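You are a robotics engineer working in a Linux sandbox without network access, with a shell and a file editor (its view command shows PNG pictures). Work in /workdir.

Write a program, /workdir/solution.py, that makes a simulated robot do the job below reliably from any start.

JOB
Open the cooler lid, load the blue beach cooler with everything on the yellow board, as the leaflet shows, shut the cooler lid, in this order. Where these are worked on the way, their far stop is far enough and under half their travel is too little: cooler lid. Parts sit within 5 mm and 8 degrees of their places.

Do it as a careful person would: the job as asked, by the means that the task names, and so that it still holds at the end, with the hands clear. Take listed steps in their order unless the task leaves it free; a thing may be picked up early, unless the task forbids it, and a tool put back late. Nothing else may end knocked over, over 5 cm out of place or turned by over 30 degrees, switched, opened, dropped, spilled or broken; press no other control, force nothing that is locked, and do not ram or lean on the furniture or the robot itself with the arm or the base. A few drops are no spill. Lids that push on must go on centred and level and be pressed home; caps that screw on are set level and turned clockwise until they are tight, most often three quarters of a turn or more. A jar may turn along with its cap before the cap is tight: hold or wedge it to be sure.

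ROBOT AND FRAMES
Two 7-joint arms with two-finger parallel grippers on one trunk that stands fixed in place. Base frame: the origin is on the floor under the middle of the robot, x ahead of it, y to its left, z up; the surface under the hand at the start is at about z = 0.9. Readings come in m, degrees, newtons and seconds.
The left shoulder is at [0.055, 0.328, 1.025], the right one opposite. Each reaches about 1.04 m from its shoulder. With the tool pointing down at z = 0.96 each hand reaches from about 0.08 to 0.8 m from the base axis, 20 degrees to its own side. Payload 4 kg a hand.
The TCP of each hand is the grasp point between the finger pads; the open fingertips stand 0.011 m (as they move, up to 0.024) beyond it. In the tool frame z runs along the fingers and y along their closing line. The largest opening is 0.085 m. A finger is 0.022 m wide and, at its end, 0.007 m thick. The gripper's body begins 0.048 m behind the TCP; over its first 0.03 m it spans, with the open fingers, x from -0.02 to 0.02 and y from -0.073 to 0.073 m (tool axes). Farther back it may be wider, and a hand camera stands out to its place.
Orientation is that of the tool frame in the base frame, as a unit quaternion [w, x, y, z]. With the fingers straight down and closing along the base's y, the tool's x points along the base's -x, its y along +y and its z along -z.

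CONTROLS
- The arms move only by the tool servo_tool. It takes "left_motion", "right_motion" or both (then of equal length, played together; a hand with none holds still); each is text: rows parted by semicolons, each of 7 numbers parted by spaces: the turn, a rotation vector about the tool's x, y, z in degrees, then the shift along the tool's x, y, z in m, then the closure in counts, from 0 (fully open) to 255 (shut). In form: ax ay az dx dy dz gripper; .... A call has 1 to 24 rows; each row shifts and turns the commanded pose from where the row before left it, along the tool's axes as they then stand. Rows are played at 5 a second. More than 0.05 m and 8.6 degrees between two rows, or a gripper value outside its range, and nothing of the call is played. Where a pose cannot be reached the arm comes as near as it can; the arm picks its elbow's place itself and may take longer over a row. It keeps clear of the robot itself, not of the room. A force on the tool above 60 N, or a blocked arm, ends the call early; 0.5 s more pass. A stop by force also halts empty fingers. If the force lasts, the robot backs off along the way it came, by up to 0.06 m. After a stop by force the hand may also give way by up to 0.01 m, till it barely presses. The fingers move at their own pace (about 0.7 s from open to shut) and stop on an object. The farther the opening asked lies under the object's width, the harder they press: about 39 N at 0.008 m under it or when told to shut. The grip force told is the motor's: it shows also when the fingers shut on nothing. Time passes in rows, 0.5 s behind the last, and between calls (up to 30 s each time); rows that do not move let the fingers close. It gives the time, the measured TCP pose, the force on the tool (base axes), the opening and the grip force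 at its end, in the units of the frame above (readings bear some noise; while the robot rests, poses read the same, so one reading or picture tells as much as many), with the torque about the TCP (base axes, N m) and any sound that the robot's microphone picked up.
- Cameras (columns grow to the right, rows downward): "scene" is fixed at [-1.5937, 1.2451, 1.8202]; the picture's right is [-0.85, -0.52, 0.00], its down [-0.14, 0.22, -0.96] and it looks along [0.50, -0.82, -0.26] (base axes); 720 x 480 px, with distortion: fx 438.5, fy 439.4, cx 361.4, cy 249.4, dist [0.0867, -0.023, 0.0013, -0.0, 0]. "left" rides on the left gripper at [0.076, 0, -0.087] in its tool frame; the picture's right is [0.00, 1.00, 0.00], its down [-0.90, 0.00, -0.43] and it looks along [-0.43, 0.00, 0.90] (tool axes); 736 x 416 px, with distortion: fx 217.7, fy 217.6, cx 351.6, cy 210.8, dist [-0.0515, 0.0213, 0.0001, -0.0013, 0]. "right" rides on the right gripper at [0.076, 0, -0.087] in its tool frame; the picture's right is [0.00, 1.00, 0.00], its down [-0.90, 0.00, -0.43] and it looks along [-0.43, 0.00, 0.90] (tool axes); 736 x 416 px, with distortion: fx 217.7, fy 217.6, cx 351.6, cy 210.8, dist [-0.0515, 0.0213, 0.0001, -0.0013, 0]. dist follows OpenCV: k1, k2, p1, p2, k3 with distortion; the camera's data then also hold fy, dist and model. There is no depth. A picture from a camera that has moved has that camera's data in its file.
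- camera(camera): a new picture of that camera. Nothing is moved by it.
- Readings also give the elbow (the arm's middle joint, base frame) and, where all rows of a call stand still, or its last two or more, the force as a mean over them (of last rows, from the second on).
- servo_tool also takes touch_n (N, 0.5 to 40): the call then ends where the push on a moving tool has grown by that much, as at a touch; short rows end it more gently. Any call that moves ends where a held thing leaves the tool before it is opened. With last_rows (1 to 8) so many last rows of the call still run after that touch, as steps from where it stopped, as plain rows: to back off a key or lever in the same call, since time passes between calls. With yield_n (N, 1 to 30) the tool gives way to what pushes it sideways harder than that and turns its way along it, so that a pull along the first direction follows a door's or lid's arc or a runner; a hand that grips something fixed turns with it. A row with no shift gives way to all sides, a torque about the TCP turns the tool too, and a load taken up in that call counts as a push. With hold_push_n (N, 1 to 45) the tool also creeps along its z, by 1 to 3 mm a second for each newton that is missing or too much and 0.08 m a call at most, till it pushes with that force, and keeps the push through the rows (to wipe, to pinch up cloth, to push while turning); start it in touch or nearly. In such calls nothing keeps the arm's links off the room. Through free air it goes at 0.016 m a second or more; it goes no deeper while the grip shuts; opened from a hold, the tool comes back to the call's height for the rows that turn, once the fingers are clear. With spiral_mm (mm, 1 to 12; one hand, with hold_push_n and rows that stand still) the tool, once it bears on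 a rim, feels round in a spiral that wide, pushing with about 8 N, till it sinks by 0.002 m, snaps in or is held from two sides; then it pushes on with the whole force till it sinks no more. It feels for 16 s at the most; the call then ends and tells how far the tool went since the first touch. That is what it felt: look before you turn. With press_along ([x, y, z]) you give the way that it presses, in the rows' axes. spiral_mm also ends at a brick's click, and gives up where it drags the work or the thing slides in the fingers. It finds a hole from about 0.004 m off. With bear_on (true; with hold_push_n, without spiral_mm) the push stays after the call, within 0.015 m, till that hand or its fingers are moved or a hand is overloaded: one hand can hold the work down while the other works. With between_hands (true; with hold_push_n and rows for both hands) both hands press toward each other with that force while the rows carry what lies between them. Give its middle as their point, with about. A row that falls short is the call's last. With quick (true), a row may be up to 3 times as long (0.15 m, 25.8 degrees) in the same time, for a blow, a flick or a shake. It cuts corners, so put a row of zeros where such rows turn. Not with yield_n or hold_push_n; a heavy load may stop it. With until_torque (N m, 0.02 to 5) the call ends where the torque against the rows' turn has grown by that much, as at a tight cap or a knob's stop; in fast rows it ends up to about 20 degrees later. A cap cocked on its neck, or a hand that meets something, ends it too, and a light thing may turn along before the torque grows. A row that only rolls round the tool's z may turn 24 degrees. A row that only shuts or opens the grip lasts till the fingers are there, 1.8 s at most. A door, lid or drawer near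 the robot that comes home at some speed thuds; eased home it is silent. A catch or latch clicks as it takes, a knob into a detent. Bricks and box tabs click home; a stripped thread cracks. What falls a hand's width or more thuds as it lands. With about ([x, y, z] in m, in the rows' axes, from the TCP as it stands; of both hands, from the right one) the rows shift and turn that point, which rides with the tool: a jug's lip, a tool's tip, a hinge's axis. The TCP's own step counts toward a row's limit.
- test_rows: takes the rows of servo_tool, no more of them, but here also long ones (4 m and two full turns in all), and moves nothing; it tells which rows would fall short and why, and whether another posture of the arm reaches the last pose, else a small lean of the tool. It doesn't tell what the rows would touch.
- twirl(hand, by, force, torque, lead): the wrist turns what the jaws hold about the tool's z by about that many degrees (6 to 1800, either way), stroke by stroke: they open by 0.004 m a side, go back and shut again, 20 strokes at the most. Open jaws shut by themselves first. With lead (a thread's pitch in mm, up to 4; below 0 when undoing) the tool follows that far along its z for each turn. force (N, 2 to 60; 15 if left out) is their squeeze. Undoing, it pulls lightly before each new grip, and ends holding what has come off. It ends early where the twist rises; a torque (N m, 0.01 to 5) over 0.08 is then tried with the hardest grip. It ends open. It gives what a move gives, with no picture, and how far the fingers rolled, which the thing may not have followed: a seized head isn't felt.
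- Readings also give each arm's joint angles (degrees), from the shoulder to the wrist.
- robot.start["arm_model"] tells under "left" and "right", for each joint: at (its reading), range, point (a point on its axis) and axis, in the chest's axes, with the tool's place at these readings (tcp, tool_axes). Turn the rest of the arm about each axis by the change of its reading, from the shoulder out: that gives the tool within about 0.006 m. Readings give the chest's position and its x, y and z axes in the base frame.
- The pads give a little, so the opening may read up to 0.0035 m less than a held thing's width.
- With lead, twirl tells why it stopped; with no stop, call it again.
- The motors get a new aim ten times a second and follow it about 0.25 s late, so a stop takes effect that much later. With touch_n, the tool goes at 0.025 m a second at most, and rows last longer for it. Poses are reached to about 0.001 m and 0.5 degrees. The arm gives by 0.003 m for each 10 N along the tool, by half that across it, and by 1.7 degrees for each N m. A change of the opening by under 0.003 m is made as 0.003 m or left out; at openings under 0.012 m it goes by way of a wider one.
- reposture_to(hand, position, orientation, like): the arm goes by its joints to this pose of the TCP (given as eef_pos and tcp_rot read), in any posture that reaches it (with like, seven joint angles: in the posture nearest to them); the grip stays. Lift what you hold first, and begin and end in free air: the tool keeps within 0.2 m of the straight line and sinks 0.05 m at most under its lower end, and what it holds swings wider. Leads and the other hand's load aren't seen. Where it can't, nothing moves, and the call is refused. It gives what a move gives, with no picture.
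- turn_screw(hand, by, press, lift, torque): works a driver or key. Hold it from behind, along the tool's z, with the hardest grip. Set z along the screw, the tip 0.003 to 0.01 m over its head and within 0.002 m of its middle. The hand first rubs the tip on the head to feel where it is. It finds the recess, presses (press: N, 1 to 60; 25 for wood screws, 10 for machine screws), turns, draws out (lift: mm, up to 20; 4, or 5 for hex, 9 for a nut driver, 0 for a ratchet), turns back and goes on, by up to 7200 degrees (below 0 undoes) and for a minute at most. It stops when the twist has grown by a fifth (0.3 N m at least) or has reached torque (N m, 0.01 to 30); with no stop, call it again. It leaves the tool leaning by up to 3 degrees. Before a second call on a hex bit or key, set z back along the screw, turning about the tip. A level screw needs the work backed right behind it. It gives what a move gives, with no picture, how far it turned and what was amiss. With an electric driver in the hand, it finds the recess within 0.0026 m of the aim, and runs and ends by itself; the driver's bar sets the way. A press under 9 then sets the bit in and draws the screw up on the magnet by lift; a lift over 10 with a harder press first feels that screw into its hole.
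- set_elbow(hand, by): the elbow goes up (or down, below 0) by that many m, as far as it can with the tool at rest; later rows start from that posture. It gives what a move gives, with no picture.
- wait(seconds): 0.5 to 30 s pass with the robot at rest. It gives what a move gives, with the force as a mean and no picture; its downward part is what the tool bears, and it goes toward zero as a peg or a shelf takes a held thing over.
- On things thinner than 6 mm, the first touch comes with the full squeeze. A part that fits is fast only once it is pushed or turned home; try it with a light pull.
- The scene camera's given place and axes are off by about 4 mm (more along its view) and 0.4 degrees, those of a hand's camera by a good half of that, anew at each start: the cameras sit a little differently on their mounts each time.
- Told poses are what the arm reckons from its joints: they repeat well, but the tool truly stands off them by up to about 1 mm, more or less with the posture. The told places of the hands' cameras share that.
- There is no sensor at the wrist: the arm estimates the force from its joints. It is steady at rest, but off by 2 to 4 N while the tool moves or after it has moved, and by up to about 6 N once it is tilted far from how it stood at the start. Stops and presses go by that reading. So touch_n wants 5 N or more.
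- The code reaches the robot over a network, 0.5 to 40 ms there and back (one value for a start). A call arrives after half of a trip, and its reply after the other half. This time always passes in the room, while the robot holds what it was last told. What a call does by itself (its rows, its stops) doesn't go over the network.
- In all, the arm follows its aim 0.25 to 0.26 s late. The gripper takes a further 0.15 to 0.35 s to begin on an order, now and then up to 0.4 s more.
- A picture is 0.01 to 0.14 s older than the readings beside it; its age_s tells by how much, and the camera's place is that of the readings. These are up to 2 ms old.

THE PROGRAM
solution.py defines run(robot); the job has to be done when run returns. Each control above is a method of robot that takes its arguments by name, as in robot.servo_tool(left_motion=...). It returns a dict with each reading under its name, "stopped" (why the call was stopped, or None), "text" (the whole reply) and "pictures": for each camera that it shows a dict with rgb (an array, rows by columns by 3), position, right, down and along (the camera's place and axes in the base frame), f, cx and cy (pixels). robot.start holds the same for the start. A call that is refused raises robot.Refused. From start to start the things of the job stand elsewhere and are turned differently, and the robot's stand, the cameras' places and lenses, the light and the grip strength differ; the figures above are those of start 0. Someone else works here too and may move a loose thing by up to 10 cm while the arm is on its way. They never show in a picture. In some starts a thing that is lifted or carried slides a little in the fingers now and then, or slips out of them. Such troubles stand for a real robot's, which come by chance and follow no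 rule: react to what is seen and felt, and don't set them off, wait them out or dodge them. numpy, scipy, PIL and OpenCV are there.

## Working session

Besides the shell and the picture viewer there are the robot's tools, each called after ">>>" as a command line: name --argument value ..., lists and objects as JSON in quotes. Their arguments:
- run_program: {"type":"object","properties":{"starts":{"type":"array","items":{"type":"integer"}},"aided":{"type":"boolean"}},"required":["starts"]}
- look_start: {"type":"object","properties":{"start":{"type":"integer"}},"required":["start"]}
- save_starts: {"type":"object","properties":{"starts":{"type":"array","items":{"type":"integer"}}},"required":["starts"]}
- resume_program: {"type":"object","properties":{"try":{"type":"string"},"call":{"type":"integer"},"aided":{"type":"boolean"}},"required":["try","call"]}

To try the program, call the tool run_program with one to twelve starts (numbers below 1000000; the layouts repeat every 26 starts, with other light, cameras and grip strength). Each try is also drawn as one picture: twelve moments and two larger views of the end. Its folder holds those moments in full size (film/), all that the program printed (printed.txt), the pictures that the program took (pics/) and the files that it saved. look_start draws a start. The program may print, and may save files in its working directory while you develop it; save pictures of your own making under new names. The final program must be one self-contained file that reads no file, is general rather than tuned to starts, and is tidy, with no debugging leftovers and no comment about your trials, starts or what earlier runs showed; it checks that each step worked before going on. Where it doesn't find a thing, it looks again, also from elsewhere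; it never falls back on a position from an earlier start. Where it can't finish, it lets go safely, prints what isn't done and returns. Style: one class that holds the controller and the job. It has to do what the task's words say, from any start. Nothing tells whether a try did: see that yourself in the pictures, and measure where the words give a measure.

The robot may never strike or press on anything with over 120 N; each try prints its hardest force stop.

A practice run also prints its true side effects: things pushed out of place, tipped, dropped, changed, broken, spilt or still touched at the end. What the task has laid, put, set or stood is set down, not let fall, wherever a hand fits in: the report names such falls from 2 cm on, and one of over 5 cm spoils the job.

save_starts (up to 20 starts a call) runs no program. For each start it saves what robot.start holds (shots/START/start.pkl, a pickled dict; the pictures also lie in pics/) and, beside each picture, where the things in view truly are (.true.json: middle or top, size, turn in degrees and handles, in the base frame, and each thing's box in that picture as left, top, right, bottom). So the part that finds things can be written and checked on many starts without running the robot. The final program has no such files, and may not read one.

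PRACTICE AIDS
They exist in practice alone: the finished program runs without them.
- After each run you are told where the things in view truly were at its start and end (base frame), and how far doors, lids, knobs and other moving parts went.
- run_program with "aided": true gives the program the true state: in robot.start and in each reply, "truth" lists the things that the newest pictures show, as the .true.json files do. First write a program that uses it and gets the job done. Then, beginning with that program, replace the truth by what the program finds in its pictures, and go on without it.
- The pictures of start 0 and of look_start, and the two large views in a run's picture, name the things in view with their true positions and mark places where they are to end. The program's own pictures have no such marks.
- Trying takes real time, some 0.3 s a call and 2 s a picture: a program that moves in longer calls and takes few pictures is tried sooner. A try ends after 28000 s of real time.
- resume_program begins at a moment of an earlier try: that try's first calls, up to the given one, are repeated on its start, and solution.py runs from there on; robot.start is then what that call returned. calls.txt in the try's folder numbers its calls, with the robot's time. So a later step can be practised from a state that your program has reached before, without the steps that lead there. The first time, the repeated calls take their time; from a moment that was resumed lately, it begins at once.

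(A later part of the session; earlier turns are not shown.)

>>> run_program --starts '[40,50,53,54,67,60,61,44]' --aided true

```text
start 40: the program ran to its end; ended at 615 s after 340 calls; force stops 0; side effects: none; picture: runs/041_start40/film.png
truly, at the start (base frame, m): cooler lid middle [0.603, -0.205, 1.078], turned to -0.0 degrees (shut 0.0, open 108.0); cooler insert middle [0.333, -0.151, 0.973], turned -89.0 degrees; warming stone middle [0.332, 0.029, 0.965], turned -89.0 degrees; warming stone middle [0.335, -0.331, 0.965], turned -89.0 degrees; yellow tortilla pack middle [0.336, -0.406, 0.965], turned -89.0 degrees; blue tortilla pack middle [0.33, 0.184, 0.965], turned -89.0 degrees; red tortilla pack middle [0.337, -0.486, 0.965], turned -89.0 degrees; green tortilla pack middle [0.331, 0.104, 0.965], turned -89.0 degrees; dial thermometer middle [0.243, -0.59, 0.916], turned -101.0 degrees; table marker middle [0.417, 0.161, 0.918], turned 7.0 degrees; cooler handle middle [0.507, -0.205, 1.0], turned to 112.0 degrees (shut 112.0, open 0.0); dial middle [0.54, 0.34, 0.948], turned to 0.0 degrees (shut 0.0, open 355.0); kitchen timer middle [0.54, 0.34, 0.917], turned -100.0 degrees; yellow parts board middle [0.333, -0.151, 0.922], turned -89.0 degrees; beach cooler middle [0.605, -0.205, 0.982], turned -90.0 degrees; press lever middle [0.659, -0.459, 0.939], turned to 183.0 degrees (shut 0.0, open 183.0)
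truly, at the end (base frame, m): cooler lid middle [0.606, -0.201, 1.078], turned to -0.0 degrees (shut 0.0, open 108.0); table marker middle [0.56, -0.2, 1.009], turned 89.0 degrees
truly, parts that move: cooler lid turns from 0 (shut) to 108 (open) degrees: -0 at the start, -0 to 108 on the way, -0 at the end; cooler handle turns from 112 (shut) to 0 (open) degrees: 112 at the start, 112 to 112 on the way, 112 at the end; dial turns from 0 (shut) to 355 (open) degrees: 0 at the start, 0 to 0 on the way, 0 at the end; press lever turns from 0 (shut) to 183 (open) degrees: 183 at the start, 183 to 183 on the way, 183 at the end; middle drawer slides from 0 (shut) to 380 (open) mm: 0 at the start, 0 to 0 on the way, 0 at the end; left drawer slides from 0 (shut) to 380 (open) mm: 0 at the start, 0 to 0 on the way, 0 at the end; kitchen scale tare button slides from 0 (shut) to 2 (open) mm: -0 at the start, -0 to -0 on the way, -0 at the end; right drawer slides from 0 (shut) to 380 (open) mm: 0 at the start, 0 to 0 on the way, 0 at the end
thermometer: the thermometer lay where the right hand could not get at it
   at 289 shot 37 load_pin>lay_out
thermometer: the thermometer lay where the right hand could not get at it
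   at 318 shot 42 load_pin>lay_out
The cooler is loaded and shut.
615

start 50: the program ran to its end; ended at 531 s after 300 calls; force stops 0; side effects: none; picture: runs/041_start50/film.png
truly, at the start (base frame, m): cooler lid middle [0.603, -0.205, 1.078], turned to -0.0 degrees (shut 0.0, open 108.0); cooler insert middle [0.345, -0.107, 0.972], turned 1.0 degrees; warming stone middle [0.338, 0.046, 0.965], turned -91.0 degrees; warming stone middle [0.332, -0.314, 0.965], turned -91.0 degrees; yellow tortilla pack middle [0.331, -0.389, 0.965], turned -91.0 degrees; blue tortilla pack middle [0.34, 0.201, 0.965], turned -91.0 degrees; red tortilla pack middle [0.329, -0.469, 0.965], turned -91.0 degrees; green tortilla pack middle [0.339, 0.121, 0.965], turned -91.0 degrees; dial thermometer middle [0.299, -0.249, 0.928], turned -114.0 degrees; table marker middle [0.329, 0.252, 0.918], turned -105.0 degrees; cooler handle middle [0.507, -0.205, 1.0], turned to 112.0 degrees (shut 112.0, open 0.0); dial middle [0.54, 0.34, 0.948], turned to 0.0 degrees (shut 0.0, open 355.0); kitchen timer middle [0.54, 0.34, 0.917], turned -100.0 degrees; yellow parts board middle [0.335, -0.134, 0.922], turned -91.0 degrees; beach cooler middle [0.605, -0.205, 0.982], turned -90.0 degrees; press lever middle [0.659, -0.459, 0.939], turned to 183.0 degrees (shut 0.0, open 183.0)
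truly, at the end (base frame, m): cooler lid middle [0.615, -0.201, 1.078], turned to -0.0 degrees (shut 0.0, open 108.0); table marker middle [0.569, -0.2, 1.009], turned 89.0 degrees; cooler leaflet middle [0.329, -0.83, 1.033], turned -89.0 degrees
truly, parts that move: cooler lid turns from 0 (shut) to 108 (open) degrees: -0 at the start, -0 to 108 on the way, -0 at the end; cooler handle turns from 112 (shut) to 0 (open) degrees: 112 at the start, 112 to 112 on the way, 112 at the end; dial turns from 0 (shut) to 355 (open) degrees: 0 at the start, 0 to 0 on the way, 0 at the end; press lever turns from 0 (shut) to 183 (open) degrees: 183 at the start, 183 to 183 on the way, 183 at the end; middle drawer slides from 0 (shut) to 380 (open) mm: 0 at the start, 0 to 0 on the way, 0 at the end; left drawer slides from 0 (shut) to 380 (open) mm: 0 at the start, 0 to 0 on the way, 0 at the end
60 OFF locate thermometer [ -38. -352.   -0.] 0
The cooler is loaded and shut.
531

start 53: the program ran to its end; ended at 505 s after 297 calls; force stops 0; side effects: none; picture: runs/041_start53/film.png
truly, at the start (base frame, m): cooler lid middle [0.603, -0.205, 1.078], turned to -0.0 degrees (shut 0.0, open 108.0); cooler insert middle [0.337, -0.118, 0.973], turned -90.0 degrees; warming stone middle [0.337, 0.062, 0.965], turned -90.0 degrees; warming stone middle [0.336, -0.298, 0.965], turned -90.0 degrees; yellow tortilla pack middle [0.336, -0.373, 0.965], turned -90.0 degrees; blue tortilla pack middle [0.338, 0.217, 0.965], turned -90.0 degrees; red tortilla pack middle [0.336, -0.453, 0.965], turned -90.0 degrees; green tortilla pack middle [0.338, 0.137, 0.965], turned -90.0 degrees; dial thermometer middle [0.426, -0.515, 0.928], turned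 -116.0 degrees; table marker middle [0.368, 0.264, 0.918], turned 95.0 degrees; cooler handle middle [0.507, -0.205, 1.0], turned to 112.0 degrees (shut 112.0, open 0.0); dial middle [0.54, 0.34, 0.948], turned to 0.0 degrees (shut 0.0, open 355.0); kitchen timer middle [0.54, 0.34, 0.917], turned -100.0 degrees; beach cooler middle [0.605, -0.205, 0.982], turned -90.0 degrees; yellow parts board middle [0.337, -0.118, 0.922], turned -90.0 degrees; press lever middle [0.659, -0.459, 0.939], turned to 183.0 degrees (shut 0.0, open 183.0)
truly, at the end (base frame, m): cooler lid middle [0.603, -0.203, 1.078], turned to -0.0 degrees (shut 0.0, open 108.0); table marker middle [0.557, -0.201, 1.009], turned 88.0 degrees; cooler leaflet middle [0.324, -0.825, 1.033], turned -88.0 degrees
truly, parts that move: cooler lid turns from 0 (shut) to 108 (open) degrees: -0 at the start, -0 to 108 on the way, -0 at the end; cooler handle turns from 112 (shut) to 0 (open) degrees: 112 at the start, 112 to 112 on the way, 112 at the end; dial turns from 0 (shut) to 355 (open) degrees: 0 at the start, 0 to 0 on the way, 0 at the end; press lever turns from 0 (shut) to 183 (open) degrees: 183 at the start, 183 to 183 on the way, 183 at the end; middle drawer slides from 0 (shut) to 380 (open) mm: 0 at the start, 0 to 0 on the way, 0 at the end; left drawer slides from 0 (shut) to 380 (open) mm: 0 at the start, 0 to 0 on the way, 0 at the end; right drawer slides from 0 (shut) to 380 (open) mm: 0 at the start, 0 to 0 on the way, 0 at the end; kitchen scale tare button slides from 0 (shut) to 2 (open) mm: -0 at the start, -0 to -0 on the way, -0 at the end
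208 OFF held blue pack [ 2. -0. -4.] -1
The cooler is loaded and shut.
505

start 54: the program ran to its end; ended at 593 s after 325 calls; force stops 0; side effects: none; picture: runs/041_start54/film.png
truly, at the start (base frame, m): cooler lid middle [0.603, -0.105, 1.078], turned to -0.0 degrees (shut 0.0, open 108.0); cooler insert middle [0.333, -0.017, 0.973], turned -91.0 degrees; warming stone middle [0.335, 0.163, 0.965], turned -91.0 degrees; warming stone middle [0.331, -0.197, 0.965], turned -91.0 degrees; yellow tortilla pack middle [0.33, -0.272, 0.965], turned -91.0 degrees; blue tortilla pack middle [0.337, 0.318, 0.965], turned -91.0 degrees; red tortilla pack middle [0.329, -0.352, 0.965], turned -91.0 degrees; green tortilla pack middle [0.336, 0.238, 0.965], turned -91.0 degrees; dial thermometer middle [0.385, -0.404, 0.928], turned 98.0 degrees; table marker middle [0.317, 0.385, 0.918], turned 13.0 degrees; dial middle [0.54, 0.44, 0.948], turned to 0.0 degrees (shut 0.0, open 355.0); kitchen timer middle [0.54, 0.44, 0.917], turned -100.0 degrees; cooler handle middle [0.507, -0.105, 1.0], turned to 112.0 degrees (shut 112.0, open 0.0); tortilla middle [0.565, 0.2, 0.906], its own corners [[0.618, 0.155, 0.906], [0.61, 0.253, 0.906], [0.511, 0.245, 0.906], [0.52, 0.146, 0.906]], 100% lying open; white plate middle [0.565, 0.2, 0.91], turned -90.0 degrees; press lever middle [0.659, -0.359, 0.939], turned to 183.0 degrees (shut 0.0, open 183.0)
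truly, at the end (base frame, m): cooler lid middle [0.603, -0.107, 1.078], turned to -0.0 degrees (shut 0.0, open 108.0); table marker middle [0.555, -0.107, 1.009], turned 90.0 degrees; cooler leaflet middle [0.315, -0.717, 1.033], turned -89.0 degrees; dial middle [0.54, 0.44, 0.948], turned to 0.0 degrees (shut 0.0, open 355.0)
truly, parts that move: cooler lid turns from 0 (shut) to 108 (open) degrees: -0 at the start, -0 to 108 on the way, -0 at the end; dial turns from 0 (shut) to 355 (open) degrees: 0 at the start, 0 to 0 on the way, 0 at the end; cooler handle turns from 112 (shut) to 0 (open) degrees: 112 at the start, 112 to 112 on the way, 112 at the end; press lever turns from 0 (shut) to 183 (open) degrees: 183 at the start, 183 to 183 on the way, 183 at the end; middle drawer slides from 0 (shut) to 380 (open) mm: 0 at the start, 0 to 0 on the way, 0 at the end; left drawer slides from 0 (shut) to 380 (open) mm: 0 at the start, 0 to 0 on the way, 0 at the end; right drawer slides from 0 (shut) to 380 (open) mm: 0 at the start, 0 to 0 on the way, 0 at the end
77 OFF locate thermometer [-95. 218.  -5.] -17
marker: the part slipped out of the fingers
   at 459 shot 51 load_pin>lay_out>take>move>play>play
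The cooler is loaded and shut.
593

start 67: the program ran to its end; ended at 630 s after 370 calls; force stops 0; side effects: none; picture: runs/041_start67/film.png
truly, at the start (base frame, m): cooler lid middle [0.603, -0.205, 1.078], turned to -0.0 degrees (shut 0.0, open 108.0); cooler insert middle [0.343, -0.153, 0.973], turned -90.0 degrees; warming stone middle [0.343, 0.027, 0.965], turned -90.0 degrees; warming stone middle [0.342, -0.333, 0.965], turned -90.0 degrees; yellow tortilla pack middle [0.342, -0.408, 0.965], turned -90.0 degrees; blue tortilla pack middle [0.343, 0.182, 0.965], turned -90.0 degrees; red tortilla pack middle [0.342, -0.488, 0.965], turned -90.0 degrees; green tortilla pack middle [0.343, 0.102, 0.965], turned -90.0 degrees; table marker middle [0.309, 0.265, 0.918], turned -25.0 degrees; cooler handle middle [0.507, -0.205, 1.0], turned to 112.0 degrees (shut 112.0, open 0.0); dial middle [0.54, 0.34, 0.948], turned to 0.0 degrees (shut 0.0, open 355.0); kitchen timer middle [0.54, 0.34, 0.917], turned -100.0 degrees; yellow parts board middle [0.343, -0.153, 0.922], turned -90.0 degrees; beach cooler middle [0.605, -0.205, 0.982], turned -90.0 degrees; press lever middle [0.659, -0.459, 0.939], turned to 183.0 degrees (shut 0.0, open 183.0); middle drawer middle [0.369, -0.318, 0.754], slid to 0.0 (shut 0.0, open 0.38)
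truly, at the end (base frame, m): cooler lid middle [0.601, -0.203, 1.078], turned to -0.0 degrees (shut 0.0, open 108.0); table marker middle [0.554, -0.202, 1.009], turned 87.0 degrees
truly, parts that move: cooler lid turns from 0 (shut) to 108 (open) degrees: -0 at the start, -0 to 108 on the way, -0 at the end; cooler handle turns from 112 (shut) to 0 (open) degrees: 112 at the start, 112 to 112 on the way, 112 at the end; dial turns from 0 (shut) to 355 (open) degrees: 0 at the start, 0 to 0 on the way, 0 at the end; press lever turns from 0 (shut) to 183 (open) degrees: 183 at the start, 183 to 183 on the way, 183 at the end; middle drawer slides from 0 (shut) to 380 (open) mm: 0 at the start, 0 to 0 on the way, 0 at the end; left drawer slides from 0 (shut) to 380 (open) mm: 0 at the start, 0 to 0 on the way, 0 at the end; kitchen scale tare button slides from 0 (shut) to 2 (open) mm: -0 at the start, -0 to -0 on the way, -0 at the end; right drawer slides from 0 (shut) to 380 (open) mm: 0 at the start, 0 to 0 on the way, 0 at the end
insert: the insert is no longer where it was
   at 70 shot 9 load_insert>pick>see_standing>see_standing
right stone: the part slipped out of the fingers
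   at 156 shot 21 load_stone>pick>take>move>play>play
276 OFF held green pack [ 3. -1.  8.] -2
278 SLOW lower green pack 33
red pack: the red pack does not sit in the fingers as it was taken
   at 331 shot 42 load_pack>aim>aim
The cooler is loaded and shut.
630

start 60: the program ran to its end; ended at 642 s after 355 calls; force stops 0; side effects: none; picture: runs/041_start60/film.png
truly, at the start (base frame, m): cooler lid middle [0.653, -0.205, 1.078], turned to -0.0 degrees (shut 0.0, open 108.0); cooler insert middle [0.383, -0.144, 0.973], turned -89.0 degrees; warming stone middle [0.379, 0.036, 0.965], turned -89.0 degrees; warming stone middle [0.387, -0.324, 0.965], turned -89.0 degrees; yellow tortilla pack middle [0.389, -0.399, 0.965], turned -89.0 degrees; blue tortilla pack middle [0.376, 0.19, 0.965], turned -89.0 degrees; red tortilla pack middle [0.391, -0.479, 0.965], turned -89.0 degrees; green tortilla pack middle [0.378, 0.11, 0.965], turned -89.0 degrees; dial thermometer middle [0.38, -0.581, 0.928], turned -60.0 degrees; table marker middle [0.463, 0.293, 0.918], turned 14.0 degrees; cooler handle middle [0.557, -0.205, 1.0], turned to 112.0 degrees (shut 112.0, open 0.0); dial middle [0.59, 0.34, 0.948], turned to 0.0 degrees (shut 0.0, open 355.0); yellow parts board middle [0.383, -0.144, 0.922], turned -89.0 degrees; kitchen timer middle [0.59, 0.34, 0.917], turned -100.0 degrees; beach cooler middle [0.655, -0.205, 0.982], turned -90.0 degrees; middle drawer middle [0.419, -0.318, 0.754], slid to 0.0 (shut 0.0, open 0.38)
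truly, at the end (base frame, m): cooler lid middle [0.808, -0.207, 1.166], turned to 108.0 degrees (shut 0.0, open 108.0); cooler insert middle [0.656, -0.208, 0.979], turned -90.0 degrees; warming stone middle [0.656, -0.099, 0.991], turned -90.0 degrees; warming stone middle [0.656, -0.317, 0.991], turned -90.0 degrees; yellow tortilla pack middle [0.655, -0.13, 0.991], turned -91.0 degrees; blue tortilla pack middle [0.655, -0.174, 0.991], turned -91.0 degrees; red tortilla pack middle [0.656, -0.244, 0.991], turned -90.0 degrees; green tortilla pack middle [0.656, -0.287, 0.991], turned -90.0 degrees; dial thermometer middle [0.379, -0.579, 0.928], turned -60.0 degrees; table marker middle [0.463, 0.293, 0.918], turned 14.0 degrees
truly, parts that move: cooler lid turns from 0 (shut) to 108 (open) degrees: -0 at the start, -0 to 108 on the way, 108 at the end; cooler handle turns from 112 (shut) to 0 (open) degrees: 112 at the start, 112 to 112 on the way, 112 at the end; dial turns from 0 (shut) to 355 (open) degrees: 0 at the start, 0 to 0 on the way, 0 at the end; middle drawer slides from 0 (shut) to 380 (open) mm: 0 at the start, 0 to 0 on the way, 0 at the end; press lever turns from 0 (shut) to 183 (open) degrees: 183 at the start, 183 to 183 on the way, 183 at the end; left drawer slides from 0 (shut) to 380 (open) mm: 0 at the start, 0 to 0 on the way, 0 at the end; right drawer slides from 0 (shut) to 380 (open) mm: 0 at the start, 0 to 0 on the way, 0 at the end
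thermometer: the fingers met something on their way
   at 292 shot 38 load_pin>lay_out>take
thermometer: the fingers met something on their way
   at 329 shot 43 load_pin>lay_out>take
thermometer: the fingers met something on their way
   at 356 shot 47 load_pin>lay_out>take
thermometer: the fingers met something on their way
   at 392 shot 52 load_pin>lay_out>take
thermometer: the fingers met something on their way
   at 421 shot 56 load_pin>lay_out>take
thermometer: the fingers met something on their way
   at 458 shot 61 load_pin>lay_out>take
thermometer: the fingers met something on their way
   at 508 shot 70 load_pin>lay_out>take
thermometer: the fingers met something on their way
   at 561 shot 79 load_pin>lay_out>take
thermometer: the fingers met something on their way
   at 624 shot 88 load_pin>lay_out>take
Not done: thermometer, marker, turn the dial upright, shut the lid
642

start 61: the program ran to its end; ended at 509 s after 296 calls; force stops 0; side effects: none; picture: runs/041_start61/film.png
truly, at the start (base frame, m): cooler lid middle [0.703, -0.255, 1.078], turned to -0.0 degrees (shut 0.0, open 108.0); cooler insert middle [0.416, -0.183, 0.973], turned 95.0 degrees; warming stone middle [0.436, 0.012, 0.965], turned -90.0 degrees; warming stone middle [0.433, -0.348, 0.965], turned -90.0 degrees; yellow tortilla pack middle [0.433, -0.423, 0.965], turned -90.0 degrees; blue tortilla pack middle [0.437, 0.167, 0.965], turned -90.0 degrees; red tortilla pack middle [0.432, -0.503, 0.965], turned -90.0 degrees; green tortilla pack middle [0.436, 0.087, 0.965], turned -90.0 degrees; table marker middle [0.355, 0.265, 0.918], turned -75.0 degrees; cooler handle middle [0.607, -0.255, 1.0], turned to 112.0 degrees (shut 112.0, open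 0.0); yellow parts board middle [0.434, -0.168, 0.922], turned -90.0 degrees; dial middle [0.64, 0.29, 0.948], turned to 0.0 degrees (shut 0.0, open 355.0); kitchen timer middle [0.64, 0.29, 0.917], turned -100.0 degrees; beach cooler middle [0.705, -0.255, 0.982], turned -90.0 degrees; middle drawer middle [0.469, -0.368, 0.754], slid to 0.0 (shut 0.0, open 0.38)
truly, at the end (base frame, m): cooler lid middle [0.707, -0.258, 1.078], turned to -0.0 degrees (shut 0.0, open 108.0); table marker middle [0.661, -0.26, 1.009], turned 90.0 degrees
truly, parts that move: cooler lid turns from 0 (shut) to 108 (open) degrees: -0 at the start, -0 to 108 on the way, -0 at the end; cooler handle turns from 112 (shut) to 0 (open) degrees: 112 at the start, 112 to 112 on the way, 112 at the end; dial turns from 0 (shut) to 355 (open) degrees: 0 at the start, 0 to 0 on the way, 0 at the end; middle drawer slides from 0 (shut) to 380 (open) mm: 0 at the start, 0 to 0 on the way, 0 at the end; press lever turns from 0 (shut) to 183 (open) degrees: 183 at the start, 183 to 183 on the way, 183 at the end; left drawer slides from 0 (shut) to 380 (open) mm: 0 at the start, 0 to 0 on the way, 0 at the end; right drawer slides from 0 (shut) to 380 (open) mm: 0 at the start, 0 to 0 on the way, 0 at the end
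The cooler is loaded and shut.
510

start 44: the program ran to its end; ended at 554 s after 308 calls; force stops 0; side effects: none; picture: runs/041_start44/film.png
truly, at the start (base frame, m): cooler lid middle [0.603, -0.055, 1.078], turned to -0.0 degrees (shut 0.0, open 108.0); cooler insert middle [0.327, 0.009, 0.973], turned -113.0 degrees; warming stone middle [0.34, 0.19, 0.965], turned -90.0 degrees; warming stone middle [0.34, -0.17, 0.965], turned -90.0 degrees; yellow tortilla pack middle [0.34, -0.245, 0.965], turned -90.0 degrees; blue tortilla pack middle [0.34, 0.345, 0.965], turned -90.0 degrees; red tortilla pack middle [0.34, -0.325, 0.965], turned -90.0 degrees; green tortilla pack middle [0.34, 0.265, 0.965], turned -90.0 degrees; dial thermometer middle [0.246, -0.414, 0.928], turned 32.0 degrees; table marker middle [0.367, 0.393, 0.918], turned -79.0 degrees; dial middle [0.54, 0.49, 0.948], turned to 0.0 degrees (shut 0.0, open 355.0); tortilla middle [0.565, 0.25, 0.906], its own corners [[0.618, 0.205, 0.906], [0.61, 0.303, 0.906], [0.511, 0.295, 0.906], [0.52, 0.196, 0.906]], 100% lying open; white plate middle [0.565, 0.25, 0.91], turned -90.0 degrees; kitchen timer middle [0.54, 0.49, 0.917], turned -100.0 degrees; cooler handle middle [0.507, -0.055, 1.0], turned to 112.0 degrees (shut 112.0, open 0.0); press lever middle [0.659, -0.309, 0.939], turned to 183.0 degrees (shut 0.0, open 183.0)
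truly, at the end (base frame, m): cooler lid middle [0.605, -0.057, 1.078], turned to -0.0 degrees (shut 0.0, open 108.0); table marker middle [0.56, -0.058, 1.009], turned 89.0 degrees; cooler leaflet middle [0.325, -0.69, 1.033], turned -90.0 degrees; dial middle [0.54, 0.49, 0.948], turned to 0.0 degrees (shut 0.0, open 355.0)
truly, parts that move: cooler lid turns from 0 (shut) to 108 (open) degrees: -0 at the start, -0 to 108 on the way, -0 at the end; dial turns from 0 (shut) to 355 (open) degrees: 0 at the start, 0 to 0 on the way, 0 at the end; cooler handle turns from 112 (shut) to 0 (open) degrees: 112 at the start, 112 to 112 on the way, 112 at the end; press lever turns from 0 (shut) to 183 (open) degrees: 183 at the start, 183 to 183 on the way, 183 at the end; middle drawer slides from 0 (shut) to 380 (open) mm: 0 at the start, 0 to 0 on the way, 0 at the end; left drawer slides from 0 (shut) to 380 (open) mm: 0 at the start, 0 to 0 on the way, 0 at the end; right drawer slides from 0 (shut) to 380 (open) mm: 0 at the start, 0 to 0 on the way, 0 at the end; kitchen scale tare button slides from 0 (shut) to 2 (open) mm: -0 at the start, -0 to -0 on the way, -0 at the end
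The cooler is loaded and shut.
554
```

```bash
cd /workdir; ls; ls runs | tail -20; wc -l src/*; cat runs/041_start60/printed.txt | tail -40
```

```text
build.py
dev
dev2
dev3
pics
runs
shots
solution.py
src
src_old
start0
tools_m.py
v
033_start52
033_start55
033_start58
033_start61
033_start64
034_start61
035_start61
036_start61
037_start61
038_start61
039_start61
040_start64
041_start40
041_start44
041_start50
041_start53
041_start54
041_start60
041_start61
041_start67
  225 src/eye.py
  187 src/find.py
   87 src/geo.py
  715 src/job.py
  124 src/shapes.py
 1338 total
thermometer: the fingers met something on their way
   at 292 shot 38 load_pin>lay_out>take
thermometer: the fingers met something on their way
   at 329 shot 43 load_pin>lay_out>take
thermometer: the fingers met something on their way
   at 356 shot 47 load_pin>lay_out>take
thermometer: the fingers met something on their way
   at 392 shot 52 load_pin>lay_out>take
thermometer: the fingers met something on their way
   at 421 shot 56 load_pin>lay_out>take
thermometer: the fingers met something on their way
   at 458 shot 61 load_pin>lay_out>take
thermometer: the fingers met something on their way
   at 508 shot 70 load_pin>lay_out>take
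thermometer: the fingers met something on their way
   at 561 shot 79 load_pin>lay_out>take
thermometer: the fingers met something on their way
   at 624 shot 88 load_pin>lay_out>take
Not done: thermometer, marker, turn the dial upright, shut the lid
642
```

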